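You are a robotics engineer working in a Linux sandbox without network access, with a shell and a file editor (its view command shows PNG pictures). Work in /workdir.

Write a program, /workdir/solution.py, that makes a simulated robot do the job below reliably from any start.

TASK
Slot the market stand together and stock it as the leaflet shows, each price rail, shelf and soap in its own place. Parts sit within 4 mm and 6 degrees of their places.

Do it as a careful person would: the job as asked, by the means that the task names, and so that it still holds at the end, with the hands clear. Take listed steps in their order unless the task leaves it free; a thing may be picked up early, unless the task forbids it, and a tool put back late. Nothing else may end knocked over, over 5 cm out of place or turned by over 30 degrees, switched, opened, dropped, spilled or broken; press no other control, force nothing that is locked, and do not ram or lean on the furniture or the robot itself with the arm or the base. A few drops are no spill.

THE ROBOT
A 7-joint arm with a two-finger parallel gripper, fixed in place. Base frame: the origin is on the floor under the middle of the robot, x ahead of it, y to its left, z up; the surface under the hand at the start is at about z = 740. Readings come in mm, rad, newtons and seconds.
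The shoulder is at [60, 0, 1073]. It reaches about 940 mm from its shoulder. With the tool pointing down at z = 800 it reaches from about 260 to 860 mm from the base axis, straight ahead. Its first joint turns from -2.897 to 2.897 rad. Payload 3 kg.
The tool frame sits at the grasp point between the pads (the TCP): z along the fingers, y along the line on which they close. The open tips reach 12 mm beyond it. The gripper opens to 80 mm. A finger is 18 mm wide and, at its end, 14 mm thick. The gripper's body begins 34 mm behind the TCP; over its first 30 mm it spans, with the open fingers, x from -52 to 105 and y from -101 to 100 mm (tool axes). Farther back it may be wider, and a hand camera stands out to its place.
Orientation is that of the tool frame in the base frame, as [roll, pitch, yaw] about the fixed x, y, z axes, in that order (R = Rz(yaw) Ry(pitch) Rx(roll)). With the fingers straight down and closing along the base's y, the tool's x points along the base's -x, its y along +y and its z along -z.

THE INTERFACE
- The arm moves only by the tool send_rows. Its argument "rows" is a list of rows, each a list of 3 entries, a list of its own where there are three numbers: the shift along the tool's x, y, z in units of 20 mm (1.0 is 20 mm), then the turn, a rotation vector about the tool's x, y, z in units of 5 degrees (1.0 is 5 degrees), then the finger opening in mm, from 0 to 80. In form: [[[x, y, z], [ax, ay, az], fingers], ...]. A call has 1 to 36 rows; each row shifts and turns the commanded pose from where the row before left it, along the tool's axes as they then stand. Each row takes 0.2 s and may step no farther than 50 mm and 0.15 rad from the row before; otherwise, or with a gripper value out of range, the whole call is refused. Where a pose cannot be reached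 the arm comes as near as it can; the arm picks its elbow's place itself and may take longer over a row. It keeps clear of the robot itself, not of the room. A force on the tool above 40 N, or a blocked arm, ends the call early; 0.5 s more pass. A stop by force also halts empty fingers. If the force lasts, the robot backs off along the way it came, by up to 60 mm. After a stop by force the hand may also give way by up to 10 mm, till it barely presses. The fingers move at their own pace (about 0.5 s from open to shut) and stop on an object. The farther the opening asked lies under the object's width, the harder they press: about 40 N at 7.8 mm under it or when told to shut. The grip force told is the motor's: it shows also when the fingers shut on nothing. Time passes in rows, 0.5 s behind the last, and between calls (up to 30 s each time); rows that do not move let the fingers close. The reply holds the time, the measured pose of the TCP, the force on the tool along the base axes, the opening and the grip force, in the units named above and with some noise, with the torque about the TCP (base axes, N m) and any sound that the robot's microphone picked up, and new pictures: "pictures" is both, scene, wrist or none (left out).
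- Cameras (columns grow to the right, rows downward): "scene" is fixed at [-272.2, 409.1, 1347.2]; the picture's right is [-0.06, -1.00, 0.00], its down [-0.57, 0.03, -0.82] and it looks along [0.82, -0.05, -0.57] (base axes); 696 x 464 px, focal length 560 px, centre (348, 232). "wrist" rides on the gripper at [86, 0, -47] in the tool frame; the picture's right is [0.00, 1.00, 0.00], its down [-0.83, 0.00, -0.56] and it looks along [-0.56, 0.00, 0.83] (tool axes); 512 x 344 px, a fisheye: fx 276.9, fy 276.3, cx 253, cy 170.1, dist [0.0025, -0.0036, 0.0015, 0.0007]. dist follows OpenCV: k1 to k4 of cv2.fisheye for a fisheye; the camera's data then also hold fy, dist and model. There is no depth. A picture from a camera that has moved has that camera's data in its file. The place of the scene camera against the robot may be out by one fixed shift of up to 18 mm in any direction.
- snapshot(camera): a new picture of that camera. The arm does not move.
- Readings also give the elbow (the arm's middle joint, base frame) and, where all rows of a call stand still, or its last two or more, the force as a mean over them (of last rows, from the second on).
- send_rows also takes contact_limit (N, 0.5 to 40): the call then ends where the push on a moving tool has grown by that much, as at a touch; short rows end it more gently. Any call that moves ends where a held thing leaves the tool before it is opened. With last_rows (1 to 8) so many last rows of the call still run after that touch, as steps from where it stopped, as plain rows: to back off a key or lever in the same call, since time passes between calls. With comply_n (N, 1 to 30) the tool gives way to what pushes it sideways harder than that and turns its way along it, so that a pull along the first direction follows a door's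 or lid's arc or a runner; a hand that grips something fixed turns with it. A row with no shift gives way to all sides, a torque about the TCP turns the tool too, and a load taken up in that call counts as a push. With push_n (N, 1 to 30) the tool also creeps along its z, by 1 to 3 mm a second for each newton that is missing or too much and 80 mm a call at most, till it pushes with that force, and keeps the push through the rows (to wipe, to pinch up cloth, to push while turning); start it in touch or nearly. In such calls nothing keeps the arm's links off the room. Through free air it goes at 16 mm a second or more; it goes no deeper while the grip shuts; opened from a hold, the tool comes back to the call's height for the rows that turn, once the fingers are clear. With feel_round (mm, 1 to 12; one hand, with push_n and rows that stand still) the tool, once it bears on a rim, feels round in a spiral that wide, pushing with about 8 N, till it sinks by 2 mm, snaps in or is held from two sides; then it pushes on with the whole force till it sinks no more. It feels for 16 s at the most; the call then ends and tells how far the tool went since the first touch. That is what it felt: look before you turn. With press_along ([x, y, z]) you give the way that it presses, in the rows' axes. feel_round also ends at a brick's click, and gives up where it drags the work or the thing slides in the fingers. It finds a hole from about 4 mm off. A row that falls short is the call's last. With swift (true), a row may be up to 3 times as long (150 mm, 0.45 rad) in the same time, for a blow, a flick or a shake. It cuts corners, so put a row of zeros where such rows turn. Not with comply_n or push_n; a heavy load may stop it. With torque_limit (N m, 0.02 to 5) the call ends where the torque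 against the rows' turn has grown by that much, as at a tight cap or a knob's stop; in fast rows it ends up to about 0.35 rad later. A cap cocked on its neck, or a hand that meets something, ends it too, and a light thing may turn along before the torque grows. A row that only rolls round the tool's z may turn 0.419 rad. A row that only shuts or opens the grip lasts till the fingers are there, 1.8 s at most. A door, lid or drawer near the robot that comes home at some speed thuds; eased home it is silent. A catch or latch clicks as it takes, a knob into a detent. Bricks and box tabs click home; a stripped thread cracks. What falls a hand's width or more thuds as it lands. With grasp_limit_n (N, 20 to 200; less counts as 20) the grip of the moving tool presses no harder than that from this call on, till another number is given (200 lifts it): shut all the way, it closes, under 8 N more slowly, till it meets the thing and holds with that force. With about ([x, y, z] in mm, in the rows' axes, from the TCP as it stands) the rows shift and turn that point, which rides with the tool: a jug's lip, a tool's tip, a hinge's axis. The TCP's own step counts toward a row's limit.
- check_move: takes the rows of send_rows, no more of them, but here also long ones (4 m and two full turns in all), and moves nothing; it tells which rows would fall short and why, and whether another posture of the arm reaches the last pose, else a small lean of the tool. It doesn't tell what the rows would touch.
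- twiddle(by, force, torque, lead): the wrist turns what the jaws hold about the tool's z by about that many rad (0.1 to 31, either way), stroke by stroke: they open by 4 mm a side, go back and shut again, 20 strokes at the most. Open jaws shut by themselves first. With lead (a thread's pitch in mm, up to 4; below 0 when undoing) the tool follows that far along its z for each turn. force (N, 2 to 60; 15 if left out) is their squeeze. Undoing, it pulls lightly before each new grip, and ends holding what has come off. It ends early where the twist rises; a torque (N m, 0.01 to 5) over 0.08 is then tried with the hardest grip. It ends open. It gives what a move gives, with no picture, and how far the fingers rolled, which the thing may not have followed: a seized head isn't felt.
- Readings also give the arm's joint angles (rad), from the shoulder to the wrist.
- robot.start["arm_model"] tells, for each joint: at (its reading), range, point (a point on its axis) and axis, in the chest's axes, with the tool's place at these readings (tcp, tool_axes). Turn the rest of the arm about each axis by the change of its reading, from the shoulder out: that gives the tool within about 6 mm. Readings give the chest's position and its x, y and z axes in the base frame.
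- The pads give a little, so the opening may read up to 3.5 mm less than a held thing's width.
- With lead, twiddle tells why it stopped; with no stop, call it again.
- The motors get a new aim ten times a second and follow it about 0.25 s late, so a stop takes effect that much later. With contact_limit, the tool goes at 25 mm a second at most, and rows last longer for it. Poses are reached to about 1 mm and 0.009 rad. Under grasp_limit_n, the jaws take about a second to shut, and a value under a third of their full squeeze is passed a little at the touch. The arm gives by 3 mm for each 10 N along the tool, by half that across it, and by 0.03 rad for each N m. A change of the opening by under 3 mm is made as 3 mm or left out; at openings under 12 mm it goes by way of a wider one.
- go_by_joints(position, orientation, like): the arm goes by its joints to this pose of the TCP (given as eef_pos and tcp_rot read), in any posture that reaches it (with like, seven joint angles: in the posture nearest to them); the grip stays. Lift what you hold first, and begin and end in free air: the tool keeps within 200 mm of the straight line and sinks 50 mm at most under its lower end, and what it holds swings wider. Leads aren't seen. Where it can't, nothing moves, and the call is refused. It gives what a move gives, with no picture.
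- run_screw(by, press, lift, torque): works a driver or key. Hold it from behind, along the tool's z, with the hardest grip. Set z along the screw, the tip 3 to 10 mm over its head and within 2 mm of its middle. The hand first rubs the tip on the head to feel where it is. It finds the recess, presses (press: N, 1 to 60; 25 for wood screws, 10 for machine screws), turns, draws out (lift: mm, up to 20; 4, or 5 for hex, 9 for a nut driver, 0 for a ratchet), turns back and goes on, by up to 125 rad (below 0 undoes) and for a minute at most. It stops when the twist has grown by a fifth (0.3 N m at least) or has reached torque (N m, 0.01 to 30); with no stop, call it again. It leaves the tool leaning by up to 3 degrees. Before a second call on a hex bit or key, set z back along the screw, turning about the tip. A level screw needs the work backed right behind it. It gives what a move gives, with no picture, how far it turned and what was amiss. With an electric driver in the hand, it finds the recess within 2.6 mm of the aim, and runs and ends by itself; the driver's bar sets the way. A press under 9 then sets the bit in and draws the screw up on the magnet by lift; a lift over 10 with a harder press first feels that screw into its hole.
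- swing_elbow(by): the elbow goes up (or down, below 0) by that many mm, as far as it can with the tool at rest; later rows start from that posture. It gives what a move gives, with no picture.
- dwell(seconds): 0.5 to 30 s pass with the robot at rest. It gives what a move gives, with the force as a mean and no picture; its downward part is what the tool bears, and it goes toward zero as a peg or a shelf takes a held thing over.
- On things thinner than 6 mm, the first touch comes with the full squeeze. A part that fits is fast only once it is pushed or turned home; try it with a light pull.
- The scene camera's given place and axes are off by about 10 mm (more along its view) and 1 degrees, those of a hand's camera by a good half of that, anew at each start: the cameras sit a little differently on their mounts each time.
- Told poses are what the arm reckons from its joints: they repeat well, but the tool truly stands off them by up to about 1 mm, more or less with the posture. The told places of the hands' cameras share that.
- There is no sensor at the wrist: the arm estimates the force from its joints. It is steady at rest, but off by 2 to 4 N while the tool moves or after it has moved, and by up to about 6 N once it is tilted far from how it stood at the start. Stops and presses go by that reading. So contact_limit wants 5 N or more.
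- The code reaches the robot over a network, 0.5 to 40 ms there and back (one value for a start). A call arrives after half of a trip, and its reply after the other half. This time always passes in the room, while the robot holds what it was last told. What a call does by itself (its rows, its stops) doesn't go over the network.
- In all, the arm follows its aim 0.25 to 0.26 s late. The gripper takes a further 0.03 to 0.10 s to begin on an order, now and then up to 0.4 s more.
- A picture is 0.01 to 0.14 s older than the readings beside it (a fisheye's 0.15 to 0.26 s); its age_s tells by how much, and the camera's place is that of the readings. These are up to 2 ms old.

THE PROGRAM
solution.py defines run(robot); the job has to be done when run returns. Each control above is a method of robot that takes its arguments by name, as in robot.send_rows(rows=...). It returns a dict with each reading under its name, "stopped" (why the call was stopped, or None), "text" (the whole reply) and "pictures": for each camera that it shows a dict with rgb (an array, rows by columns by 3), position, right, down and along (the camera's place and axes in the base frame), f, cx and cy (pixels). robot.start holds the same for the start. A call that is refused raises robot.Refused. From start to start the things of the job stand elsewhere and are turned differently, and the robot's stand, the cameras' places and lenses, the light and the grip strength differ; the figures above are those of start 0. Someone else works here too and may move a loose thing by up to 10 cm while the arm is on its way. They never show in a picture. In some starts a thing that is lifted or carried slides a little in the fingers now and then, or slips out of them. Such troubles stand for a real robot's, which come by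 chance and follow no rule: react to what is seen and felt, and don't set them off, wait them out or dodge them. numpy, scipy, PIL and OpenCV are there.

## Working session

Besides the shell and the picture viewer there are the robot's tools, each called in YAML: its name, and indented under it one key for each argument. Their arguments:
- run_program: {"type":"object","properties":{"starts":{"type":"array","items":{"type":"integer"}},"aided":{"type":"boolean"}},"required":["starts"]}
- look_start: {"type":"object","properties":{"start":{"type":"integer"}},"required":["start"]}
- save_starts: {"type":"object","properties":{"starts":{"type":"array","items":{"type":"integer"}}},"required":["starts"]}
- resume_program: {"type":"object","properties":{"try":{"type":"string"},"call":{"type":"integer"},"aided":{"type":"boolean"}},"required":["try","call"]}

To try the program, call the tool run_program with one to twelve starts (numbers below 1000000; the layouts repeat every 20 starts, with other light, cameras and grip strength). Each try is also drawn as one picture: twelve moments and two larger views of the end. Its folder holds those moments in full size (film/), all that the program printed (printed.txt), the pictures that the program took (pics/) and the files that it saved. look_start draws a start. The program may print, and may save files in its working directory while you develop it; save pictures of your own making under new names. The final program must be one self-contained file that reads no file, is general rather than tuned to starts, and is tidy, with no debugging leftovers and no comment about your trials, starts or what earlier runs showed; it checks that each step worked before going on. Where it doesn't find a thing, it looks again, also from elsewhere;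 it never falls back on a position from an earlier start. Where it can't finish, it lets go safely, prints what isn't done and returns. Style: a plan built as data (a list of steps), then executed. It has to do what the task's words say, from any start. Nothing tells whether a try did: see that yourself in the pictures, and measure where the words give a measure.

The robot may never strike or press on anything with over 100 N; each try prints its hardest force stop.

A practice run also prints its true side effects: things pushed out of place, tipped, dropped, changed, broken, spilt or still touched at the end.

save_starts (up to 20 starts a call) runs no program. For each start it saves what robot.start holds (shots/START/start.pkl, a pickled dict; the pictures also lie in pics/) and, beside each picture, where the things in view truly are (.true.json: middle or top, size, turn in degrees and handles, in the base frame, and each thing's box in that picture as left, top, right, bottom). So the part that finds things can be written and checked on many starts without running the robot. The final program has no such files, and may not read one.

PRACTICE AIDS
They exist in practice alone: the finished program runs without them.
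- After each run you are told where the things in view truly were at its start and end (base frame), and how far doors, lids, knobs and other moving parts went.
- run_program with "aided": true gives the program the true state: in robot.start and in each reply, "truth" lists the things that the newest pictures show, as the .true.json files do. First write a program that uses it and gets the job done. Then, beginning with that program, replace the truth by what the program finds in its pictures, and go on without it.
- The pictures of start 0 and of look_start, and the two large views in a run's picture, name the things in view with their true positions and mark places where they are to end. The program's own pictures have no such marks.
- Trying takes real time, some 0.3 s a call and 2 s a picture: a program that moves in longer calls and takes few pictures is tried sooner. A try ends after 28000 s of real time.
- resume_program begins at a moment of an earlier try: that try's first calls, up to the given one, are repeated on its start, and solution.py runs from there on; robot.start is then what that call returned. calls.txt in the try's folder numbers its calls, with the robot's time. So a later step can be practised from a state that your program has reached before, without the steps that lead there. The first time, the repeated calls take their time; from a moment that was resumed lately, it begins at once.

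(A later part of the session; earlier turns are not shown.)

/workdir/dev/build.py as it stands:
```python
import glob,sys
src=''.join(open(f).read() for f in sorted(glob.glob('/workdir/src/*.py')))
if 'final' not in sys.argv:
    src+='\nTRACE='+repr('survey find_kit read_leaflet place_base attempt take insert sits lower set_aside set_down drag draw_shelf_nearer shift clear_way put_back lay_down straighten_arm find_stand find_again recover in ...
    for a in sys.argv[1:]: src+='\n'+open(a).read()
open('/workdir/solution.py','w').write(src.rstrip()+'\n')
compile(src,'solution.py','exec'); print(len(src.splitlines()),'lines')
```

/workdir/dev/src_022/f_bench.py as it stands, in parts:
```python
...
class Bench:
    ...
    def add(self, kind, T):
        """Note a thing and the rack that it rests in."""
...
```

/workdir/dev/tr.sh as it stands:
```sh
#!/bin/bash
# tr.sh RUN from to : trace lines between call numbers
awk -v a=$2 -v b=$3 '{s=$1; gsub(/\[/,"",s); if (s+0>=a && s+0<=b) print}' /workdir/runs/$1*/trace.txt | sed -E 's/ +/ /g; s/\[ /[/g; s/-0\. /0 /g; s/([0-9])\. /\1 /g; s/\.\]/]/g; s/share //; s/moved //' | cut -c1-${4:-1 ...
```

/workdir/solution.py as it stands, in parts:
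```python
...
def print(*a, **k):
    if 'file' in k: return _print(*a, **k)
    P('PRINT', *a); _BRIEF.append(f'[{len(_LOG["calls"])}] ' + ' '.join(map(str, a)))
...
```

View /workdir/runs/022_start71/film.png

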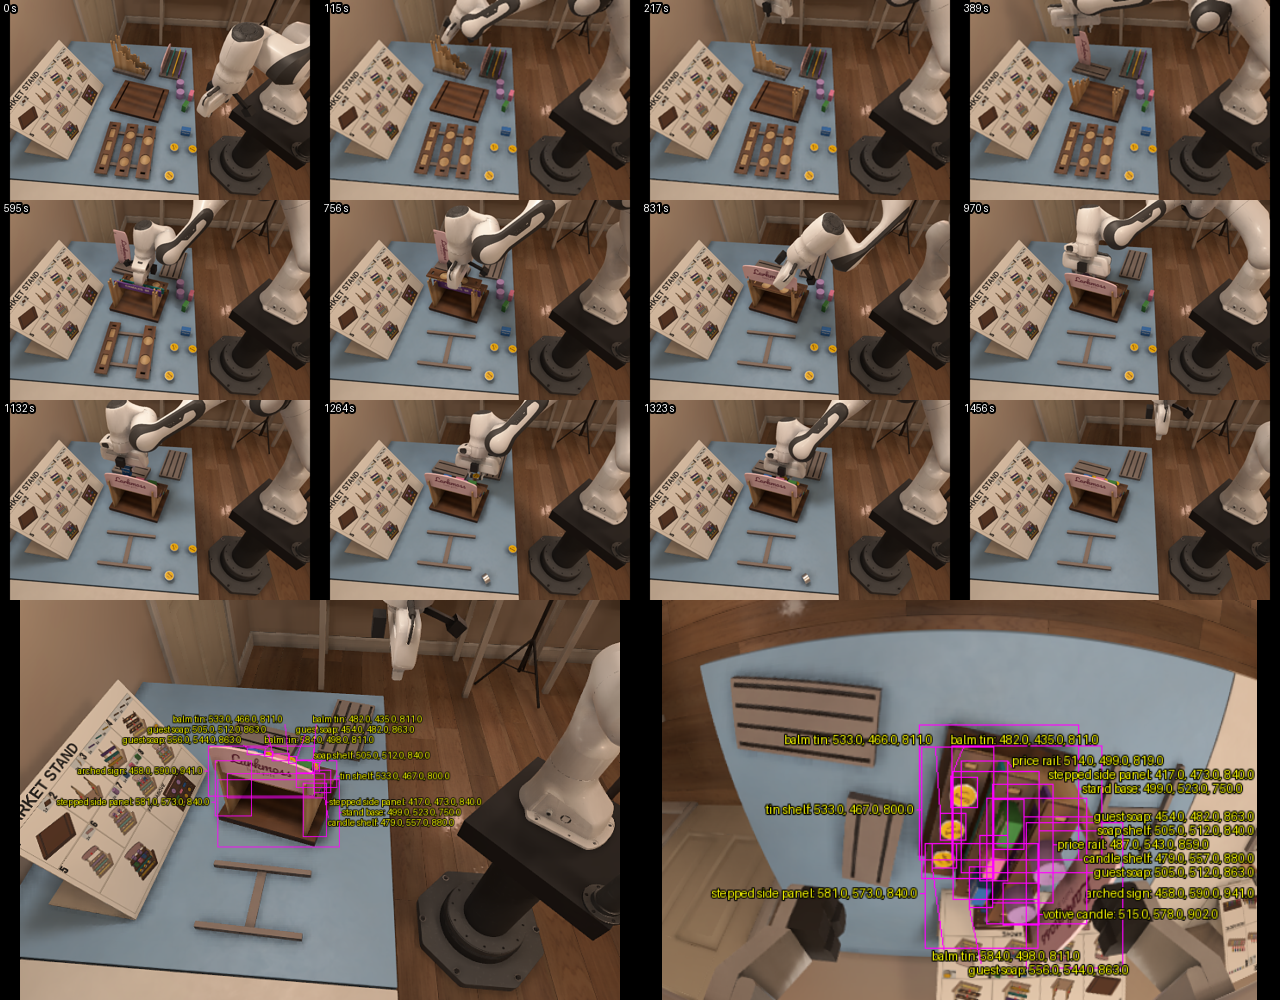

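```bash
cd /workdir; sed -n 140,270p src/f_bench.py; cat src/a_geometry.py | sed -n 1,40p; python dev/build.py final; python -m pyflakes solution.py 2>&1 | head; awk 'length>120' solution.py | wc -l; python - <<'EOF'
import re,ast
s=open('/workdir/solution.py').read(); t=ast.parse(s)
names=set()
for n in ast.walk(t):
    if isinstance(n,(ast.FunctionDef,ast.ClassDef)): names.add(n.name)
for n in t.body:
    if isinstance(n,ast.Assign):
        for m in ast.walk(n.targets[0]):
            if isinstance(m,ast.Name): names.add(m.id)
    if isinstance(n,(ast.Import,ast.ImportFrom)):
        for a in n.names: names.add((a.asname or a.name).split('.')[0])
for n in ast.walk(t):
    if isinstance(n,ast.Attribute) and isinstance(n.ctx,ast.Store): names.add(n.attr)
print([n for n in names if len(re.findall(r'\b'+n+r'\b',s))<2])
EOF
```

```text
    def survey(self):
        """Look the table over, calibrate the hand camera and find everything."""
        scene = self.scene(self.robot.start["pictures"]["scene"])
        spots = scene.on_level(np.argwhere(bluish(scene.smooth))[:, ::-1], TABLE) - SHOULDER
        spots = spots[np.linalg.norm(spots[:, :2], axis=1) < 850]
        bearing = np.mean(np.percentile(np.degrees(np.arctan2(spots[:, 1], spots[:, 0])), (1, 99))) if len(spots) else 0
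        self.arm.line(raised(self.arm.tool, TABLE + 350 - self.arm.tool[2, 3]))
        views = []
        for turns in ((30, 0, -30), (-60, 60), (90, -90)):
            views += [self.look_down(540, bearing + turn) for turn in turns]
            self.learn_table(views)
            found = [(score * sum(fit.merit for fit in base_fits(views, T, 0) if fit.share > 0.7), T)
                     for score, T in self.candidates("base", views)]
            merit, T = max(found, key=lambda entry: entry[0], default=(0, None))
            if merit > 80:
                break
        else:
            raise Trouble("the base is nowhere to be seen")
        views = self.calibrate_on(T, views)
        self.learn_table(views)
        self.find_kit(views)
        align(scene, self.things, self.base.middle)
        return views

    def learn_table(self, views):
        self.tint, spots = table_tint(views), []
        for view in views:
            classify(view, self.tint)
            bare = cv2.erode((view.classes["table"] > 204).astype(np.uint8), np.ones((5, 5)))
            spots.append(view.on_level(np.argwhere(bare)[::5, ::-1], self.table)[:, :2])
        spots = np.vstack(spots)
        spots = spots[np.linalg.norm(spots - SHOULDER[:2], axis=1) < 1150]
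        if len(spots) < 100:
            raise Trouble("the table is nowhere to be seen")
        self.outline = ConvexHull(spots)

    def calibrate_on(self, T, views):
        """Calibrate the camera on the base, whose height is felt with the fingertips."""
        top = apply(T, (0, 0, 20))
        views = views + [self.look_at(top, *how, 300) for how in ((-75, 66), (0, 50), (85, 66), (0, 72))]
        self.arm.grip(0)
        self.travel(hand_pose(top + 45 * UP, bearing_of(top)))
        if self.arm.feel(raised(self.arm.tool, -70), 1.5, 6.0):
            raise Trouble("the base isn't where it was seen")
        self.table = self.arm.tool[2, 3] - FINGER_TIP - 20
        self.arm.line(raised(self.arm.tool, 40))
        for stage in range(3):
            fits = base_fits(views, T, stage)
            clear = [(view, fit.T) for view, fit in zip(views, fits) if fit.share > 0.8 and fit.count > 100]
            if len(clear) < 2:
                raise Trouble("the base doesn't show clearly")
            T = calibrate(*zip(*clear), self.table, 0.2)[0]
        self.base = Thing("base", SHAPES["base"], T, np.eye(4))
        self.things.append(self.base)
        return views

    def find_kit(self, views):
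        """Find the missing parts in the views, or else from elsewhere."""
        bearing = bearing_of(self.base.middle)
        for radius, turn in [(None, 0), *itertools.product((400, 720), (35, 5, -25))]:
            views = views if radius is None else [self.look_down(radius, bearing + turn)]
            for kind in list(self.missing) if views else []:
                T = self.spot(kind, views)
                if T is not None:
                    self.missing.remove(kind)
                    self.add(kind, T)
            if not self.missing:
                break

    def rack_of(self, kind, T):
        family = kind.split()[-1]
        return [Thing("rack", RACKS[family], upright(T, self.table))] if family in RACKS else []

    def add(self, kind, T):
        """Note a thing and the rack that it rests in."""
        self.things += self.rack_of(kind, T)
        if kind == "panel pair":
            self.panel_rack = self.things[-1]
            self.things += [Thing("panel", SHAPES["panel"], T @ pose(x, 0, RACK_FLOOR))
                            for x in (-PANEL_PITCH / 2, PANEL_PITCH / 2)]
        else:
            self.things.append(Thing(kind, SHAPES[kind], toward_robot(T, 180)))

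    def read_leaflet(self, views):
        """The wares from the lowest tier up, and the soaps from left to right."""
        shape, bearing = SHAPES["leaflet"], bearing_of(self.base.middle)
        leaflet = Thing("leaflet", shape, None)
        for turn in (0, 15, -15, 30, -30):
            readings = []
            for _, T in self.candidates("leaflet", views, margin=-80.0):
                fit = fit_edges(views, shape, T, spread_of(8, 4, 6, 1, 3, 3), about=T @ pose(*shape.middle[:2]))
                readings.append((*read_plan(views, fit.T), fit.T))
            quality, wares, soaps, T = max(readings, key=lambda reading: reading[0], default=(0,) * 4)
            if quality > 0.4:
                leaflet.T = T
                self.things = [*self.besides(leaflet), leaflet]
            if quality > 0.6:
                return wares, soaps
            ahead = apply(pose(*SHOULDER[:2], self.table + 45, bearing + turn), (880, 0, 0))
            views = [self.look_at(T[:3, 3] if quality > 0.4 else ahead, turn, 48, 280 if quality > 0.4 else 400)]
        raise Trouble("the leaflet can't be read")


def base_fits(views, T, stage):
    """The base as each view alone shows it; each stage of the calibration allows less slack."""
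    slack, reaches = ((1.0, (16, 12, 8, 4, 2, 2)), (0.4, (8, 4, 3, 2, 2)), (0.1, (4, 3, 2, 2)))[stage]
    return [fit_edges([view], SHAPES["base"], T, slack * spread_of(15, 15, 15, 2, 2, 3), (), reaches, slack=12.0)
            for view in views]


def read_plan(views, T):
    """The order of the tiers and of the soaps that best fits the leaflet's view from above."""
    @cache
    def shown(colour, x, tier):
        dot = apply(T, level(oblong(x, RISERS[tier] + TAB_AT, 12, 3) * PLAN_SCALE, 0))
        hits, count = np.sum([np.sum(sample(view, colour, dot), -1) for view in views], 0)
        return hits / max(count, 1)

    def quality(wares, soaps):
        dots = {"tin": ["yellow"] * 3, "candle": ["lilac"] * 2, "soap": soaps}
        return min(np.mean([shown(colour, x, tier) for colour, x in zip(dots[ware], POCKETS[ware])])
                   for tier, ware in enumerate(wares))

    return max((quality(wares, soaps), wares, soaps)
               for wares in itertools.permutations(POCKETS) for soaps in itertools.permutations(SOAPS))


"""Slot the market stand together and stock it as its leaflet shows.

The hand camera is calibrated on the stand's base, every part is found by its colour and
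measured by fitting its edges, and a plan of steps (part, seat) is carried out.  Each part
is measured again in the hand just above its seat, felt home, and checked by eye.
Lengths are in mm; a pose is a 4 x 4 matrix; a part's origin is the middle of its underside.
"""
import copy
import itertools
from contextlib import suppress
from dataclasses import dataclass, field
from functools import cache, cached_property

import cv2
import numpy as np
from scipy.ndimage import map_coordinates, maximum_filter1d
from scipy.spatial import ConvexHull, cKDTree
from scipy.spatial.transform import Rotation

# ---------------------------------------------------------------- poses

UP = np.array([0.0, 0.0, 1.0])
QUARTER_TURNS = [np.diag([0, 0, 0, 1.0]) + np.pad(R.round(), (0, 1)) for R in Rotation.create_group("O").as_matrix()]


def pose(x=0.0, y=0.0, z=0.0, yaw=0.0, pitch=0.0, roll=0.0):
    """A pose from a place and angles in degrees."""
    T = np.eye(4)
    T[:3, :3] = Rotation.from_euler("xyz", [roll, pitch, yaw], degrees=True).as_matrix()
    T[:3, 3] = x, y, z
    return T


def twist(v):
    """A pose from a shift and a rotation vector; of several rows, one pose each."""
    T = np.zeros((*v.shape[:-1], 4, 4))
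    T[..., :3, :3] = cv2.Rodrigues(v[3:])[0] if v.ndim == 1 else Rotation.from_rotvec(v[:, 3:]).as_matrix()
    T[..., :3, 3], T[..., 3, 3] = v[..., :3], 1.0
    return T

2252 lines
python3.13: No module named pyflakes
0
['run', '__post_init__']
```

```bash
cd /workdir/dev; cat t43.py | head -30; cat tq.sh; for r in 022_start73; do ./tq.sh $r 425 470 170; done
```

```text
import glob,re,sys
for d in sorted(glob.glob('/workdir/runs/01[1-9]_*')+glob.glob('/workdir/runs/02*')):
    if len(sys.argv)>1 and sys.argv[1] not in d: continue
    try: lines=open(d+'/trace.txt').read().splitlines()
    except: continue
    ev=[]; n=0; kind=None; tg=0
    for l in lines:
        t=re.match(r'\[(\d+) (\d+)s\]',l)
        if not t: continue
        m=re.search(r'\] +take ([a-z ]+?) (grip|\d)',l)
        if m: kind=m.group(1)
        if 'grip (0, ' in l: n+=1; tg=int(t.group(2))
        if 'held thing left' in l: ev.append(f'DROP#{n} {kind} +{int(t.group(2))-tg}s c{t.group(1)}')
        m=re.search(r'fit#(\d+) ([a-z ]+) HELD.*share (\S+).*moved \[(.*)\]',l)
        if m:
            v=[float(x) for x in m.group(4).split()]
            if max(abs(v[0]),abs(v[2]))>4.5 or abs(v[4])>4: ev.append(f'slide#{n} {kind} +{int(t.group(2))-tg}s f{m.group(1)} {m.group(3)} x{v[0]} z{v[2]} p{v[4]}')
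    if ev: print(d[-11:],n,'|'.join(ev[:5]))
#!/bin/bash
# condensed trace
/workdir/dev/tr.sh $1 $2 $3 ${4:-150} | grep -v "fit#.*stand\|straighten_arm\|-> shift False\|-> clear_way False\|shift .* [0-9] grips\|-> sits True\|-> lower True\|-> shift True" | awk '{if ($3 ~ /^fit#/ && prev ~ /^fit#/ && $1==p1) next; prev=$3; p1=$1; $2=""; print}'
[429  fit#77 candle [v77] 0.93 n 100 [0.7 0.4 0.4 0 0 -2.7]
[432  fit#78 candle [v77,v78] 0.89 n 187 [0.1 -0.1 0.3 0 0 1.2]
[434  feel free end-goal [0.3 -0.2 -0.4] F [0.1, -0.1, 1.7]
[440  grip (0, 25) -> 39.9 22.9 F [-2.3, -0.4, -0.2]
[441  insert candle [-42 39 140.4 0 0 0 ]
[445  fit#79 candle HELD [v79,v80] 0.95 n 41 [3.1 -0.1 -1.7 0 -5.6 0 ]
[445  PRINT candle: the candle has shifted in the fingers
[445  recover
[446  put_back
[446  set_down [526 271.9 741.6 0 0 28.5]
[450  fit#81 candle HELD [v81,v82] 0.99 n 70 [-1 0.6 0.4 0 0.4 0 ]
[451  feel free end-goal [0.1 0 0.2] F [0.8, 0.6, 1.8]
[454  fit#82 candle HELD [v83,v84] 0.90 n 63 [-0.6 0.1 0.5 0 0.9 0 ]
[454  lower [526 271.9 741.6 0 0 28.5] 4.0
[459  feel TOUCH end-goal [0.1 0.9 5.5] F [-0.9, 1.6, 2.5]
[464  attempt candle
[464  take candle 8.7 grip[0 0 28 0 0 90] [525.5 271.9 741.6 0 0 31.3]->[555 546.3 881.5 0 0 130.8]
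[469  fit#83 candle [v85] 0.94 n 99 [0 -0.5 -0.2 0 0 3.7]
```

```bash
cd /workdir; cp solution.py dev/final_022.py; python dev/build.py
```

```text
2359 lines
```

run_program:
  starts: [77,79,80,81,82,83,84,85,86,87]

```text
start 77: the program ran to its end; ended at 1412 s after 894 calls; force stops 0; side effects: none; picture: runs/023_start77/film.png
truly, at the start (base frame, mm): stand base middle [435.0, 544.0, 750.0], turned -129.0 degrees; stepped side panel middle [646.0, 405.0, 839.0], turned -41.0 degrees; stepped side panel middle [685.0, 372.0, 839.0], turned -41.0 degrees; price rail middle [512.0, 199.0, 761.0], turned -40.0 degrees; price rail middle [533.0, 225.0, 761.0], turned -40.0 degrees; price rail middle [491.0, 174.0, 761.0], turned -40.0 degrees; arched sign middle [554.0, 250.0, 784.0], turned -40.0 degrees; tin shelf middle [267.0, 752.0, 758.0], turned -43.0 degrees; soap shelf middle [321.0, 810.0, 758.0], turned -43.0 degrees; candle shelf middle [212.0, 694.0, 758.0], turned -43.0 degrees; balm tin middle [54.0, 635.0, 751.0], turned -22.0 degrees; guest soap middle [249.0, 369.0, 763.0], turned -48.0 degrees; balm tin middle [21.0, 580.0, 751.0], turned 123.0 degrees; guest soap middle [330.0, 333.0, 763.0], turned -172.0 degrees; balm tin middle [203.0, 552.0, 751.0], turned 48.0 degrees; guest soap middle [189.0, 454.0, 763.0], turned 35.0 degrees
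truly, at the end (base frame, mm): stand base middle [438.0, 542.0, 750.0], turned -129.0 degrees; stepped side panel middle [497.0, 617.0, 840.0], turned 51.0 degrees; stepped side panel middle [377.0, 467.0, 840.0], turned 51.0 degrees; price rail middle [460.0, 524.0, 819.0], turned -129.0 degrees; price rail middle [419.0, 556.0, 859.0], turned -129.0 degrees; arched sign middle [376.0, 591.0, 941.0], turned -129.0 degrees; tin shelf middle [489.0, 501.0, 800.0], turned 51.0 degrees; soap shelf middle [447.0, 535.0, 840.0], turned 51.0 degrees; candle shelf middle [407.0, 567.0, 880.0], turned -129.0 degrees; balm tin middle [452.0, 454.0, 811.0], turned -87.0 degrees; guest soap middle [410.0, 488.0, 863.0], turned 51.0 degrees; balm tin middle [490.0, 500.0, 811.0], turned 84.0 degrees; guest soap middle [447.0, 536.0, 863.0], turned -129.0 degrees; balm tin middle [527.0, 547.0, 811.0], turned 145.0 degrees; guest soap middle [485.0, 582.0, 863.0], turned 51.0 degrees; votive candle middle [381.0, 534.0, 902.0], turned -62.0 degrees
[506] candle: the candle isn't where it was
[530] candle: the candle has shifted in the fingers
[535] candle: the candle has shifted in the fingers
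[577] candle: the candle has shifted in the fingers
[894] The stand is built and stocked.
done 17/17 calls 894 pics 164 real 2394s cpu 327s mem 1060

start 79: the program ran to its end; ended at 1249 s after 814 calls; force stops 0; side effects: none; picture: runs/023_start79/film.png
truly, at the start (base frame, mm): stand base middle [540.0, 526.0, 750.0], turned -41.0 degrees; stepped side panel middle [738.0, 451.0, 839.0], turned -38.0 degrees; stepped side panel middle [779.0, 419.0, 839.0], turned -38.0 degrees; price rail middle [638.0, 213.0, 761.0], turned -47.0 degrees; price rail middle [662.0, 236.0, 761.0], turned -47.0 degrees; price rail middle [614.0, 190.0, 761.0], turned -47.0 degrees; arched sign middle [686.0, 258.0, 784.0], turned -47.0 degrees; tin shelf middle [347.0, 740.0, 758.0], turned -41.0 degrees; soap shelf middle [400.0, 800.0, 758.0], turned -41.0 degrees; candle shelf middle [295.0, 680.0, 758.0], turned -41.0 degrees; balm tin middle [330.0, 443.0, 751.0], turned 24.0 degrees; guest soap middle [358.0, 497.0, 763.0], turned -36.0 degrees; balm tin middle [196.0, 663.0, 751.0], turned 26.0 degrees; guest soap middle [267.0, 504.0, 763.0], turned -152.0 degrees; balm tin middle [325.0, 548.0, 751.0], turned -28.0 degrees; guest soap middle [387.0, 386.0, 763.0], turned 161.0 degrees
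truly, at the end (base frame, mm): stand base middle [535.0, 516.0, 750.0], turned -41.0 degrees; stepped side panel middle [463.0, 580.0, 840.0], turned -41.0 degrees; stepped side panel middle [607.0, 453.0, 840.0], turned -41.0 degrees; price rail middle [482.0, 456.0, 779.0], turned -41.0 degrees; price rail middle [516.0, 495.0, 819.0], turned -41.0 degrees; price rail middle [551.0, 534.0, 859.0], turned -41.0 degrees; arched sign middle [587.0, 575.0, 941.0], turned 139.0 degrees; tin shelf middle [493.0, 468.0, 800.0], turned -41.0 degrees; soap shelf middle [527.0, 507.0, 840.0], turned -41.0 degrees; candle shelf middle [561.0, 546.0, 880.0], turned -41.0 degrees; balm tin middle [537.0, 428.0, 811.0], turned 57.0 degrees; guest soap middle [482.0, 547.0, 863.0], turned -41.0 degrees; balm tin middle [448.0, 506.0, 811.0], turned 15.0 degrees; guest soap middle [526.0, 507.0, 863.0], turned 139.0 degrees; balm tin middle [492.0, 467.0, 811.0], turned -9.0 degrees; guest soap middle [572.0, 469.0, 863.0], turned 139.0 degrees
[482] candle: the candle isn't where it was
[814] The stand is built and stocked.
done 17/17 calls 814 pics 145 real 2221s cpu 221s mem 1008

start 80: the program ran to its end; ended at 1126 s after 808 calls; force stops 0; side effects: none; picture: runs/023_start80/film.png
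truly, at the start (base frame, mm): stand base middle [605.0, 392.0, 750.0], turned -45.0 degrees; stepped side panel middle [782.0, 270.0, 839.0], turned -61.0 degrees; stepped side panel middle [808.0, 224.0, 839.0], turned -61.0 degrees; price rail middle [676.0, 65.0, 761.0], turned -51.0 degrees; price rail middle [701.0, 86.0, 761.0], turned -51.0 degrees; price rail middle [650.0, 44.0, 761.0], turned -51.0 degrees; arched sign middle [727.0, 107.0, 784.0], turned -51.0 degrees; tin shelf middle [412.0, 606.0, 758.0], turned -40.0 degrees; soap shelf middle [463.0, 668.0, 758.0], turned -40.0 degrees; candle shelf middle [361.0, 545.0, 758.0], turned -40.0 degrees; balm tin middle [222.0, 569.0, 751.0], turned -122.0 degrees; guest soap middle [513.0, 241.0, 763.0], turned 46.0 degrees; balm tin middle [288.0, 470.0, 751.0], turned -145.0 degrees; guest soap middle [321.0, 410.0, 763.0], turned -113.0 degrees; balm tin middle [402.0, 388.0, 751.0], turned 75.0 degrees; guest soap middle [437.0, 275.0, 763.0], turned 119.0 degrees
truly, at the end (base frame, mm): stand base middle [605.0, 393.0, 750.0], turned -45.0 degrees; stepped side panel middle [537.0, 460.0, 840.0], turned -45.0 degrees; stepped side panel middle [673.0, 325.0, 840.0], turned -45.0 degrees; price rail middle [547.0, 335.0, 779.0], turned 135.0 degrees; price rail middle [584.0, 372.0, 819.0], turned -45.0 degrees; price rail middle [621.0, 409.0, 859.0], turned -45.0 degrees; arched sign middle [660.0, 447.0, 941.0], turned -45.0 degrees; tin shelf middle [558.0, 347.0, 800.0], turned -45.0 degrees; soap shelf middle [596.0, 383.0, 840.0], turned -45.0 degrees; candle shelf middle [632.0, 421.0, 880.0], turned -45.0 degrees; balm tin middle [558.0, 346.0, 811.0], turned 119.0 degrees; guest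 soap middle [554.0, 426.0, 863.0], turned -45.0 degrees; balm tin middle [515.0, 388.0, 811.0], turned 96.0 degrees; guest soap middle [596.0, 384.0, 863.0], turned 135.0 degrees; balm tin middle [601.0, 304.0, 811.0], turned 121.0 degrees; guest soap middle [639.0, 341.0, 863.0], turned 135.0 degrees
[808] The stand is built and stocked.
done 17/17 calls 808 pics 147 real 1990s cpu 232s mem 1122

start 81: the program ran to its end; ended at 1332 s after 872 calls; force stops 0; side effects: none; picture: runs/023_start81/film.png
truly, at the start (base frame, mm): stand base middle [557.0, 427.0, 750.0], turned -126.0 degrees; stepped side panel middle [711.0, 289.0, 839.0], turned -39.0 degrees; stepped side panel middle [751.0, 256.0, 839.0], turned -39.0 degrees; price rail middle [616.0, 65.0, 761.0], turned -45.0 degrees; price rail middle [640.0, 88.0, 761.0], turned -45.0 degrees; price rail middle [593.0, 41.0, 761.0], turned -45.0 degrees; arched sign middle [663.0, 111.0, 784.0], turned -45.0 degrees; tin shelf middle [321.0, 562.0, 758.0], turned -39.0 degrees; soap shelf middle [371.0, 624.0, 758.0], turned -39.0 degrees; candle shelf middle [271.0, 500.0, 758.0], turned -39.0 degrees; balm tin middle [131.0, 515.0, 751.0], turned -102.0 degrees; guest soap middle [253.0, 348.0, 763.0], turned -53.0 degrees; balm tin middle [468.0, 258.0, 751.0], turned -133.0 degrees; guest soap middle [437.0, 189.0, 763.0], turned -174.0 degrees; balm tin middle [195.0, 658.0, 751.0], turned -34.0 degrees; guest soap middle [377.0, 294.0, 763.0], turned -49.0 degrees
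truly, at the end (base frame, mm): stand base middle [554.0, 430.0, 750.0], turned -126.0 degrees; stepped side panel middle [497.0, 353.0, 840.0], turned -126.0 degrees; stepped side panel middle [610.0, 508.0, 840.0], turned -126.0 degrees; price rail middle [488.0, 478.0, 779.0], turned 54.0 degrees; price rail middle [530.0, 447.0, 819.0], turned -126.0 degrees; price rail middle [572.0, 417.0, 859.0], turned -126.0 degrees; arched sign middle [617.0, 385.0, 941.0], turned -126.0 degrees; tin shelf middle [500.0, 469.0, 800.0], turned -126.0 degrees; soap shelf middle [543.0, 438.0, 840.0], turned -126.0 degrees; candle shelf middle [585.0, 408.0, 880.0], turned -126.0 degrees; balm tin middle [499.0, 470.0, 811.0], turned 42.0 degrees; guest soap middle [578.0, 487.0, 863.0], turned 54.0 degrees; balm tin middle [464.0, 421.0, 811.0], turned 132.0 degrees; guest soap middle [544.0, 438.0, 863.0], turned 54.0 degrees; balm tin middle [535.0, 519.0, 811.0], turned 141.0 degrees; guest soap middle [509.0, 390.0, 863.0], turned -126.0 degrees
[508] candle: the arm was stopped in row 8: the arm was blocked (forearm on something outside); the commanded pose is now the measured one
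[872] The stand is built and stocked.
done 17/17 calls 872 pics 159 real 2207s cpu 267s mem 1065

start 82: the program ran to its end; ended at 1030 s after 755 calls; force stops 0; side effects: none; picture: runs/023_start82/film.png
truly, at the start (base frame, mm): stand base middle [469.0, 479.0, 750.0], turned -44.0 degrees; stepped side panel middle [606.0, 372.0, 839.0], turned -50.0 degrees; stepped side panel middle [639.0, 332.0, 839.0], turned -50.0 degrees; price rail middle [558.0, 123.0, 761.0], turned -49.0 degrees; price rail middle [583.0, 145.0, 761.0], turned -49.0 degrees; price rail middle [533.0, 102.0, 761.0], turned -49.0 degrees; arched sign middle [609.0, 166.0, 784.0], turned -49.0 degrees; tin shelf middle [284.0, 667.0, 758.0], turned -50.0 degrees; soap shelf middle [346.0, 718.0, 758.0], turned -50.0 degrees; candle shelf middle [223.0, 616.0, 758.0], turned -50.0 degrees; balm tin middle [92.0, 526.0, 751.0], turned 127.0 degrees; guest soap middle [224.0, 461.0, 763.0], turned -116.0 degrees; balm tin middle [354.0, 393.0, 751.0], turned -43.0 degrees; guest soap middle [158.0, 555.0, 763.0], turned -17.0 degrees; balm tin middle [143.0, 482.0, 751.0], turned 82.0 degrees; guest soap middle [285.0, 448.0, 763.0], turned -50.0 degrees
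truly, at the end (base frame, mm): stand base middle [469.0, 479.0, 750.0], turned -44.0 degrees; stepped side panel middle [538.0, 413.0, 840.0], turned -44.0 degrees; stepped side panel middle [400.0, 546.0, 840.0], turned -44.0 degrees; price rail middle [413.0, 421.0, 779.0], turned -44.0 degrees; price rail middle [449.0, 459.0, 819.0], turned -44.0 degrees; price rail middle [485.0, 496.0, 859.0], turned -44.0 degrees; arched sign middle [523.0, 535.0, 941.0], turned -44.0 degrees; tin shelf middle [423.0, 433.0, 800.0], turned -44.0 degrees; soap shelf middle [460.0, 471.0, 840.0], turned -44.0 degrees; candle shelf middle [497.0, 507.0, 880.0], turned -44.0 degrees; balm tin middle [422.0, 432.0, 811.0], turned -6.0 degrees; guest soap middle [417.0, 513.0, 863.0], turned -44.0 degrees; balm tin middle [466.0, 391.0, 811.0], turned -42.0 degrees; guest soap middle [460.0, 471.0, 863.0], turned -44.0 degrees; balm tin middle [379.0, 474.0, 811.0], turned -48.0 degrees; guest soap middle [503.0, 429.0, 863.0], turned -44.0 degrees
[755] The stand is built and stocked.
done 17/17 calls 755 pics 136 real 1895s cpu 206s mem 870

start 83: the program ran to its end; ended at 2339 s after 1321 calls; force stops 0; side effects: none; picture: runs/023_start83/film.png
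truly, at the start (base frame, mm): stand base middle [499.0, 488.0, 750.0], turned 40.0 degrees; stepped side panel middle [664.0, 409.0, 839.0], turned -38.0 degrees; stepped side panel middle [705.0, 377.0, 839.0], turned -38.0 degrees; price rail middle [607.0, 172.0, 761.0], turned -39.0 degrees; price rail middle [628.0, 198.0, 761.0], turned -39.0 degrees; price rail middle [587.0, 147.0, 761.0], turned -39.0 degrees; arched sign middle [649.0, 224.0, 784.0], turned -39.0 degrees; tin shelf middle [310.0, 695.0, 758.0], turned -45.0 degrees; soap shelf middle [366.0, 752.0, 758.0], turned -45.0 degrees; candle shelf middle [254.0, 638.0, 758.0], turned -45.0 degrees; balm tin middle [260.0, 453.0, 751.0], turned 82.0 degrees; guest soap middle [351.0, 343.0, 763.0], turned -15.0 degrees; balm tin middle [78.0, 635.0, 751.0], turned -163.0 degrees; guest soap middle [146.0, 614.0, 763.0], turned -78.0 degrees; balm tin middle [201.0, 523.0, 751.0], turned -160.0 degrees; guest soap middle [302.0, 402.0, 763.0], turned -24.0 degrees
truly, at the end (base frame, mm): stand base middle [503.0, 486.0, 750.0], turned 40.0 degrees; stepped side panel middle [577.0, 548.0, 840.0], turned 40.0 degrees; stepped side panel middle [429.0, 425.0, 840.0], turned 40.0 degrees; price rail middle [555.0, 424.0, 779.0], turned -140.0 degrees; price rail middle [522.0, 465.0, 819.0], turned -140.0 degrees; price rail middle [488.0, 504.0, 859.0], turned -140.0 degrees; arched sign middle [453.0, 546.0, 941.0], turned -140.0 degrees; tin shelf middle [545.0, 437.0, 800.0], turned -140.0 degrees; soap shelf middle [511.0, 477.0, 840.0], turned 40.0 degrees; candle shelf middle [478.0, 517.0, 880.0], turned -140.0 degrees; balm tin middle [592.0, 476.0, 811.0], turned -171.0 degrees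; guest soap middle [465.0, 439.0, 863.0], turned 40.0 degrees; balm tin middle [500.0, 399.0, 811.0], turned 162.0 degrees; guest soap middle [510.0, 477.0, 863.0], turned -140.0 degrees; balm tin middle [546.0, 437.0, 811.0], turned 164.0 degrees; guest soap middle [556.0, 515.0, 863.0], turned 40.0 degrees
[463] candle: the stand can't be made out
[851] The candle rail doesn't sit right.
[905] candle rail: the candle rail is nowhere to be seen
[951] candle rail: the candle rail is nowhere to be seen
[997] candle rail: the candle rail is nowhere to be seen
[1043] candle rail: the candle rail is nowhere to be seen
[1321] Not done: candle rail (top slots)
done 16/17 calls 1321 pics 313 real 3262s cpu 512s mem 1261

start 84: the program ran to its end; ended at 1137 s after 794 calls; force stops 0; side effects: none; picture: runs/023_start84/film.png
truly, at the start (base frame, mm): stand base middle [463.0, 392.0, 750.0], turned -45.0 degrees; stepped side panel middle [663.0, 313.0, 839.0], turned -34.0 degrees; stepped side panel middle [706.0, 283.0, 839.0], turned -34.0 degrees; price rail middle [564.0, 104.0, 761.0], turned -47.0 degrees; price rail middle [588.0, 126.0, 761.0], turned -47.0 degrees; price rail middle [540.0, 81.0, 761.0], turned -47.0 degrees; arched sign middle [611.0, 149.0, 784.0], turned -47.0 degrees; tin shelf middle [274.0, 592.0, 758.0], turned -45.0 degrees; soap shelf middle [330.0, 648.0, 758.0], turned -45.0 degrees; candle shelf middle [217.0, 535.0, 758.0], turned -45.0 degrees; balm tin middle [94.0, 509.0, 751.0], turned -89.0 degrees; guest soap middle [245.0, 284.0, 763.0], turned -62.0 degrees; balm tin middle [175.0, 423.0, 751.0], turned -21.0 degrees; guest soap middle [256.0, 391.0, 763.0], turned 33.0 degrees; balm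 tin middle [423.0, 661.0, 751.0], turned -56.0 degrees; guest soap middle [488.0, 579.0, 763.0], turned -115.0 degrees
truly, at the end (base frame, mm): stand base middle [463.0, 392.0, 750.0], turned -45.0 degrees; stepped side panel middle [531.0, 324.0, 840.0], turned -45.0 degrees; stepped side panel middle [395.0, 460.0, 840.0], turned -45.0 degrees; price rail middle [406.0, 335.0, 779.0], turned -45.0 degrees; price rail middle [443.0, 372.0, 819.0], turned -45.0 degrees; price rail middle [479.0, 408.0, 859.0], turned -45.0 degrees; arched sign middle [518.0, 447.0, 941.0], turned -45.0 degrees; tin shelf middle [416.0, 346.0, 800.0], turned -45.0 degrees; soap shelf middle [454.0, 384.0, 840.0], turned -45.0 degrees; candle shelf middle [491.0, 420.0, 880.0], turned -45.0 degrees; balm tin middle [374.0, 389.0, 811.0], turned 136.0 degrees; guest soap middle [412.0, 427.0, 863.0], turned 135.0 degrees; balm tin middle [416.0, 346.0, 811.0], turned -171.0 degrees; guest soap middle [454.0, 384.0, 863.0], turned -45.0 degrees; balm tin middle [458.0, 302.0, 811.0], turned -27.0 degrees; guest soap middle [496.0, 341.0, 863.0], turned -45.0 degrees
[794] The stand is built and stocked.
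done 17/17 calls 794 pics 142 real 2104s cpu 241s mem 927

start 85: the program ran to its end; ended at 1400 s after 922 calls; force stops 0; side effects: none; picture: runs/023_start85/film.png
truly, at the start (base frame, mm): stand base middle [533.0, 413.0, 750.0], turned -46.0 degrees; stepped side panel middle [705.0, 282.0, 839.0], turned -47.0 degrees; stepped side panel middle [740.0, 244.0, 839.0], turned -47.0 degrees; price rail middle [611.0, 79.0, 761.0], turned -53.0 degrees; price rail middle [638.0, 99.0, 761.0], turned -53.0 degrees; price rail middle [585.0, 59.0, 761.0], turned -53.0 degrees; arched sign middle [664.0, 119.0, 784.0], turned -53.0 degrees; tin shelf middle [335.0, 615.0, 758.0], turned -44.0 degrees; soap shelf middle [390.0, 673.0, 758.0], turned -44.0 degrees; candle shelf middle [280.0, 557.0, 758.0], turned -44.0 degrees; balm tin middle [140.0, 558.0, 751.0], turned -47.0 degrees; guest soap middle [182.0, 525.0, 763.0], turned 138.0 degrees; balm tin middle [187.0, 424.0, 751.0], turned -25.0 degrees; guest soap middle [294.0, 453.0, 763.0], turned 163.0 degrees; balm tin middle [138.0, 473.0, 751.0], turned -26.0 degrees; guest soap middle [268.0, 360.0, 763.0], turned 3.0 degrees
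truly, at the end (base frame, mm): stand base middle [614.0, 420.0, 750.0], turned -44.0 degrees; stepped side panel middle [545.0, 487.0, 840.0], turned -44.0 degrees; stepped side panel middle [683.0, 353.0, 840.0], turned -44.0 degrees; price rail middle [558.0, 362.0, 779.0], turned -44.0 degrees; price rail middle [594.0, 399.0, 819.0], turned -44.0 degrees; price rail middle [630.0, 436.0, 859.0], turned -44.0 degrees; arched sign middle [668.0, 476.0, 941.0], turned 136.0 degrees; tin shelf middle [569.0, 373.0, 800.0], turned -44.0 degrees; soap shelf middle [605.0, 411.0, 840.0], turned -44.0 degrees; candle shelf middle [642.0, 448.0, 880.0], turned -44.0 degrees; balm tin middle [568.0, 372.0, 811.0], turned -101.0 degrees; guest soap middle [562.0, 453.0, 863.0], turned 135.0 degrees; balm tin middle [525.0, 414.0, 811.0], turned -159.0 degrees; guest soap middle [605.0, 412.0, 863.0], turned 136.0 degrees; balm tin middle [611.0, 330.0, 811.0], turned -75.0 degrees; guest soap middle [647.0, 369.0, 863.0], turned -44.0 degrees
[54] panel: the stand has been moved
[608] pink soap: it has slipped out of the fingers
[730] tin: it has slipped out of the fingers
[851] tin: it has slipped out of the fingers
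[922] The stand is built and stocked.
done 17/17 calls 922 pics 169 real 2418s cpu 273s mem 1731

start 86: the program ran to its end; ended at 1087 s after 758 calls; force stops 0; side effects: none; picture: runs/023_start86/film.png
truly, at the start (base frame, mm): stand base middle [559.0, 326.0, 750.0], turned -45.0 degrees; stepped side panel middle [733.0, 205.0, 839.0], turned -66.0 degrees; stepped side panel middle [755.0, 158.0, 839.0], turned -66.0 degrees; price rail middle [604.0, -19.0, 761.0], turned -44.0 degrees; price rail middle [627.0, 5.0, 761.0], turned -44.0 degrees; price rail middle [581.0, -43.0, 761.0], turned -44.0 degrees; arched sign middle [650.0, 29.0, 784.0], turned -44.0 degrees; tin shelf middle [364.0, 532.0, 758.0], turned -40.0 degrees; soap shelf middle [415.0, 593.0, 758.0], turned -40.0 degrees; candle shelf middle [312.0, 471.0, 758.0], turned -40.0 degrees; balm tin middle [121.0, 454.0, 751.0], turned 127.0 degrees; guest soap middle [320.0, 340.0, 763.0], turned 176.0 degrees; balm tin middle [264.0, 418.0, 751.0], turned -142.0 degrees; guest soap middle [324.0, 272.0, 763.0], turned -146.0 degrees; balm tin middle [162.0, 372.0, 751.0], turned 96.0 degrees; guest soap middle [425.0, 238.0, 763.0], turned -172.0 degrees
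truly, at the end (base frame, mm): stand base middle [559.0, 327.0, 750.0], turned -45.0 degrees; stepped side panel middle [627.0, 259.0, 840.0], turned -45.0 degrees; stepped side panel middle [491.0, 395.0, 840.0], turned -45.0 degrees; price rail middle [502.0, 269.0, 779.0], turned -45.0 degrees; price rail middle [538.0, 306.0, 819.0], turned 135.0 degrees; price rail middle [575.0, 343.0, 859.0], turned 135.0 degrees; arched sign middle [614.0, 382.0, 941.0], turned 135.0 degrees; tin shelf middle [513.0, 280.0, 800.0], turned -45.0 degrees; soap shelf middle [550.0, 318.0, 840.0], turned -45.0 degrees; candle shelf middle [586.0, 354.0, 880.0], turned -45.0 degrees; balm tin middle [469.0, 322.0, 811.0], turned -24.0 degrees; guest soap middle [508.0, 360.0, 863.0], turned 135.0 degrees; balm tin middle [555.0, 237.0, 811.0], turned -142.0 degrees; guest soap middle [551.0, 318.0, 863.0], turned 135.0 degrees; balm tin middle [513.0, 281.0, 811.0], turned -24.0 degrees; guest soap middle [594.0, 275.0, 863.0], turned 135.0 degrees
[758] The stand is built and stocked.
done 17/17 calls 758 pics 135 real 1880s cpu 186s mem 1204

start 87: the program ran to its end; ended at 1478 s after 948 calls; force stops 0; side effects: none; picture: runs/023_start87/film.png
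truly, at the start (base frame, mm): stand base middle [602.0, 519.0, 750.0], turned -49.0 degrees; stepped side panel middle [738.0, 394.0, 839.0], turned -52.0 degrees; stepped side panel middle [770.0, 353.0, 839.0], turned -52.0 degrees; price rail middle [636.0, 185.0, 761.0], turned -46.0 degrees; price rail middle [660.0, 208.0, 761.0], turned -46.0 degrees; price rail middle [613.0, 162.0, 761.0], turned -46.0 degrees; arched sign middle [684.0, 231.0, 784.0], turned -46.0 degrees; tin shelf middle [389.0, 715.0, 758.0], turned -35.0 degrees; soap shelf middle [435.0, 780.0, 758.0], turned -35.0 degrees; candle shelf middle [343.0, 649.0, 758.0], turned -35.0 degrees; balm tin middle [127.0, 629.0, 751.0], turned 70.0 degrees; guest soap middle [357.0, 491.0, 763.0], turned 161.0 degrees; balm tin middle [228.0, 637.0, 751.0], turned 69.0 degrees; guest soap middle [404.0, 361.0, 763.0], turned -163.0 degrees; balm tin middle [254.0, 511.0, 751.0], turned 141.0 degrees; guest soap middle [306.0, 548.0, 763.0], turned -127.0 degrees
truly, at the end (base frame, mm): stand base middle [568.0, 486.0, 750.0], turned -48.0 degrees; stepped side panel middle [504.0, 557.0, 840.0], turned -48.0 degrees; stepped side panel middle [631.0, 414.0, 840.0], turned -48.0 degrees; price rail middle [507.0, 432.0, 779.0], turned -48.0 degrees; price rail middle [546.0, 466.0, 819.0], turned -48.0 degrees; price rail middle [585.0, 501.0, 859.0], turned -48.0 degrees; arched sign middle [626.0, 537.0, 941.0], turned -48.0 degrees; tin shelf middle [519.0, 442.0, 800.0], turned -48.0 degrees; soap shelf middle [558.0, 477.0, 840.0], turned -48.0 degrees; candle shelf middle [597.0, 511.0, 880.0], turned -48.0 degrees; balm tin middle [517.0, 442.0, 811.0], turned -41.0 degrees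; guest soap middle [518.0, 522.0, 863.0], turned 132.0 degrees; balm tin middle [557.0, 397.0, 811.0], turned -54.0 degrees; guest soap middle [558.0, 478.0, 863.0], turned 132.0 degrees; balm tin middle [478.0, 486.0, 811.0], turned 18.0 degrees; guest soap middle [598.0, 433.0, 863.0], turned 132.0 degrees
[601] The green soap doesn't sit right.
[622] green soap: the green soap has shifted in the fingers
[696] green soap: the green soap isn't where it was
[948] The stand is built and stocked.
done 17/17 calls 948 pics 174 real 2579s cpu 300s mem 1029
```

```bash
cd /workdir; cd dev; ./tq.sh 023_start81 470 530 190
```

```text
[471  fit#81 sign HELD [v87,v88] 0.92 n 255 [0.2 0.7 -0.5 0.2 0.2 0.1]
[472  feel free end-goal [-0.6 -0.1 0.7] F [0.8, 0.8, -0.1]
[475  fit#83 sign HELD [v89,v90] 0.88 n 246 [0.1 -0.2 0.2 0 -0.3 -0.1]
[475  lower [619.4 382.5 900.3 0 0 54.6] 36.0
[480  feel TOUCH end-goal [0.2 0.5 5.5] F [0.6, 0.0, 0.9]
[490  sits sign [v91]
[490  attempt candle
[490  take candle 6.7 grip[0 0 28 0 -22 90] [809.7 179.9 740.3 0 0 -61.4]->[612.1 439 880.7 0 0 -125.6]
[495  fit#87 candle [v92] 1.00 n 107 [-0.3 -0.2 0.1 0 0 -0.5]
[498  fit#88 candle [v92,v93] 0.90 n 191 [0 0 0 0 0 0.1]
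[500  feel free end-goal [0.2 0.1 0.7] F [1.5, -1.8, 1.6]
[506  grip (0, 25) -> 39.8 20.7 F [0.6, -1.5, 1.2]
[507  insert candle [-42 39 140.4 0 0 0 ]
[508  !! stopped in row 8: the arm was blocked (forearm on something outside); the commanded pose is now the measured one | stops so far: 1 stopped in row 8: the arm was blocked (forear
[508  PRINT candle: the arm was stopped in row 8: the arm was blocked (forearm on something outside); the commanded pose is now the measured one
[508  recover
[509  put_back
[509  set_down [809.4 180.1 740.4 0 0 -61.8]
[513  fit#89 candle HELD [v94,v95] 0.92 n 78 [0.4 0.5 0.1 -0.1 -3.7 0 ]
[514  feel free end-goal [0.4 -0.9 -0.3] F [1.7, -0.9, 1.6]
[517  fit#90 candle HELD [v96,v97] 0.95 n 81 [0.4 -0.2 -0.6 0 1.5 0 ]
[517  lower [809.4 180.1 740.4 0 0 -61.8] 4.0
[522  feel TOUCH end-goal [0 0.1 5 ] F [2.0, -0.1, 1.0]
[527  attempt candle
[527  take candle 8.6 grip[0 0 28 0 0 90] [809.3 180.3 740.3 0 0 41.4]->[612.1 439 880.7 0 0 54.4]
```

```bash
cd /workdir/dev; ./tr.sh 023_start83 445 480 150 | cut -c1-150 | head -40; echo ...; ./tr.sh 023_start83 800 856 150 | tail -42
```

```text
[446 660s] fit#79 candle HELD [v79,v80] 0.46 n 29 [8.7 0 -8.9 0 -6.6 0 ]
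[446 660s] fit#80 candle HELD [v79,v80] 0.38 n 51 [10 0.5 11.1 -0.1 10.6 0.1]
[446 660s] fit#81 candle HELD [v79,v80] 0.66 n 93 [5.6 0.6 12.7 -0.1 21.6 0.1]
[446 660s] fit#82 candle HELD [v79,v80] 0.62 n 88 [2.7 0.5 4.1 -0.1 14.9 0.1]
[446 660s] fit#83 candle HELD [v79,v80] 0.65 n 36 [2.8 0 -12.8 0 12.4 0 ]
[446 660s] fit#84 candle HELD [v79,v80] 0.68 n 38 [2 0 -12.6 0 -2.8 0 ]
[446 660s] fit#85 candle HELD [v79,v80] 0.49 n 34 [4.4 0 -6.1 0 0 0 ]
[446 660s] fit#86 candle HELD [v79,v80] 0.43 n 29 [12 0.1 -6.9 0 7.8 0 ]
[446 660s] fit#87 candle HELD [v79,v80] 0.45 n 27 [9.4 0 -9.5 0 7.2 0 ]
[446 660s] fit#88 candle HELD [v79,v80] 0.46 n 29 [8.7 0 -8.9 0 -6.6 0 ]
[446 660s] fit#89 candle HELD [v79,v80] 0.62 n 48 [-4.7 0 -12.2 0 -0.3 0 ]
[446 660s] fit#90 candle HELD [v79,v80] 0.43 n 45 [-3.7 0 -4.5 0 -0.8 0 ]
[446 660s] fit#91 candle HELD [v79,v80] 0.36 n 41 [0.2 0.1 0 0 0.1 0 ]
[446 660s] fit#92 candle HELD [v79,v80] 0.55 n 36 [-8.2 0.1 -12.4 0 9.4 0 ]
[446 660s] fit#93 candle HELD [v79,v80] 0.66 n 37 [-6.3 0 -10.5 0 5.9 0 ]
[446 660s] fit#94 stand [v79] 0.76 n 757 [-0.6 -0.6 0.2 0.4 -0.1 0.2]
[447 674s] feel TOUCH end-goal [0.9 0.2 20.4] F [0.5, 0.7, 1.8]
[451 676s] fit#95 candle HELD [v81,v82] 0.56 n 38 [-0.8 0 -17.3 0 18.2 0 ]
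[451 676s] fit#96 stand [v81] 0.75 n 728 [-0.5 -0.5 0.1 0.3 -0.1 0 ]
[451 676s] find_stand
[457 689s] fit#97 stand [v83,v84] 0.55 n 1370 [0 0.1 -0.1 -0.2 -0.2 -0.1]
[457 689s] fit#98 stand [v83,v84] 0.55 n 1369 [0.1 -1.3 -0.1 -0.2 -0.2 0.3]
[457 689s] fit#99 stand [v83,v84] 0.55 n 1371 [16.7 1.4 -0.1 -0.2 -0.2 0.8]
[457 689s] fit#100 stand [v83,v84] 0.22 n 553 [4.2 14.5 -0.1 0.1 0 -4 ]
[463 710s] fit#101 stand [v83,v84,v85,v86] 0.56 n 2847 [-0.2 0.1 0.1 -0.2 -0.2 -0.1]
[463 710s] fit#102 stand [v83,v84,v85,v86] 0.56 n 2847 [0.7 0.5 0.1 -0.2 -0.2 0.4]
[463 710s] fit#103 stand [v83,v84,v85,v86] 0.56 n 2849 [17 0.1 0.1 -0.2 -0.2 -1.4]
[463 710s] fit#104 stand [v83,v84,v85,v86] 0.27 n 1472 [2.3 2 -0.3 -0.1 -0.1 0.3]
[463 710s] PRINT candle: the stand can't be made out
[463 710s] recover
[464 741s] put_back
[464 741s] lay_down
[466 757s] feel TOUCH end-goal [1.8 -2.5 85.2] F [3.5, -1.6, 4.6]
[471 763s] find_again candle
...
[802 1309s] grip (0, 25) -> 35.0 20.6 F [2.8, -0.3, 2.1]
[803 1311s] insert tin [60 -65 60.4 0 0 0 ]
[807 1320s] fit#197 tin HELD [v147,v148] 0.90 n 78 [-1.8 0.7 -0.3 0 0.1 0 ]
[807 1320s] fit#198 stand [v147] 0.75 n 846 [-0.2 -0.3 0.6 0 0 0.1]
[808 1323s] feel free end-goal [-0.6 0.3 -0.1] F [1.3, 1.8, 1.3]
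[811 1324s] fit#199 tin HELD [v149,v150] 0.87 n 79 [0.3 0 0.2 0 -0.4 0 ]
[811 1324s] fit#200 stand [v149] 0.74 n 513 [-0.3 -0.4 0.3 0 -0.1 0 ]
[811 1324s] find_stand
[817 1337s] fit#201 stand [v151,v152] 0.77 n 1555 [0.1 0.5 0.9 0.1 0 0 ]
[817 1337s] fit#202 stand [v151,v152] 0.77 n 1555 [0.3 -0.9 0.9 0.1 0 -0.1]
[817 1337s] fit#203 stand [v151,v152] 0.19 n 338 [12.2 -11.7 0 0.1 0 4.5]
[817 1337s] fit#204 stand [v151,v152] 0.27 n 470 [14 -8 0.2 0.1 0 4.1]
[817 1337s] -> find_stand Fit(T=array([[0.77, -0.64, 0 , 501.78],
[817 1337s] fit#205 stand [v149] 0.85 n 140 [0.2 -0.6 0.1 0 -0.1 0.1]
[817 1337s] lower [590 475.7 800.6 0 -0.1 39.9] 4.0
[823 1366s] feel free end-goal [0.5 0.4 4.3] F [-0.7, -1.2, 5.6]
[823 1366s] -> lower True
[833 1379s] fit#206 stand [v153] 0.79 n 993 [-0.3 -0.2 0.7 -0.1 0 0 ]
[833 1379s] sits tin [v153]
[833 1379s] -> sits True
[839 1388s] fit#207 stand [v154,v155] 0.74 n 2028 [0.3 0.6 0.5 -0.1 -0.1 0 ]
[839 1388s] find_stand
[845 1398s] fit#208 stand [v156,v157] 0.75 n 1900 [0.3 0.5 0.8 0 -0.1 0.1]
[845 1398s] fit#209 stand [v156,v157] 0.75 n 1900 [-0.1 -0.3 0.8 0 -0.1 -0.2]
[845 1398s] fit#210 stand [v156,v157] 0.75 n 1901 [11.8 -2.2 0.8 0 -0.1 -4.9]
[845 1398s] fit#211 stand [v156,v157] 0.28 n 759 [-14.4 -9.7 -0.4 0.1 0.1 3.5]
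[845 1398s] -> find_stand Fit(T=array([[0.77, -0.64, 0 , 501.95],
[845 1398s] sits panel [v154,v155]
[845 1398s] -> sits True
[845 1398s] sits panel [v154,v155]
[845 1398s] -> sits True
[845 1398s] sits tin rail [v154,v155]
[845 1398s] -> sits True
[845 1398s] sits soap rail [v154,v155]
[845 1398s] -> sits True
[845 1398s] sits candle rail [v154,v155]
[851 1429s] fit#212 candle rail [v155,v158,v159] 0.71 n 77 [1.1 -4.1 2.2 2.6 1.5 -0.2]
[851 1429s] -> sits False
[851 1429s] PRINT The candle rail doesn't sit right.
[851 1429s] sits tin shelf [v154,v155]
[851 1429s] -> sits True
[851 1429s] sits soap shelf [v154,v155]
```

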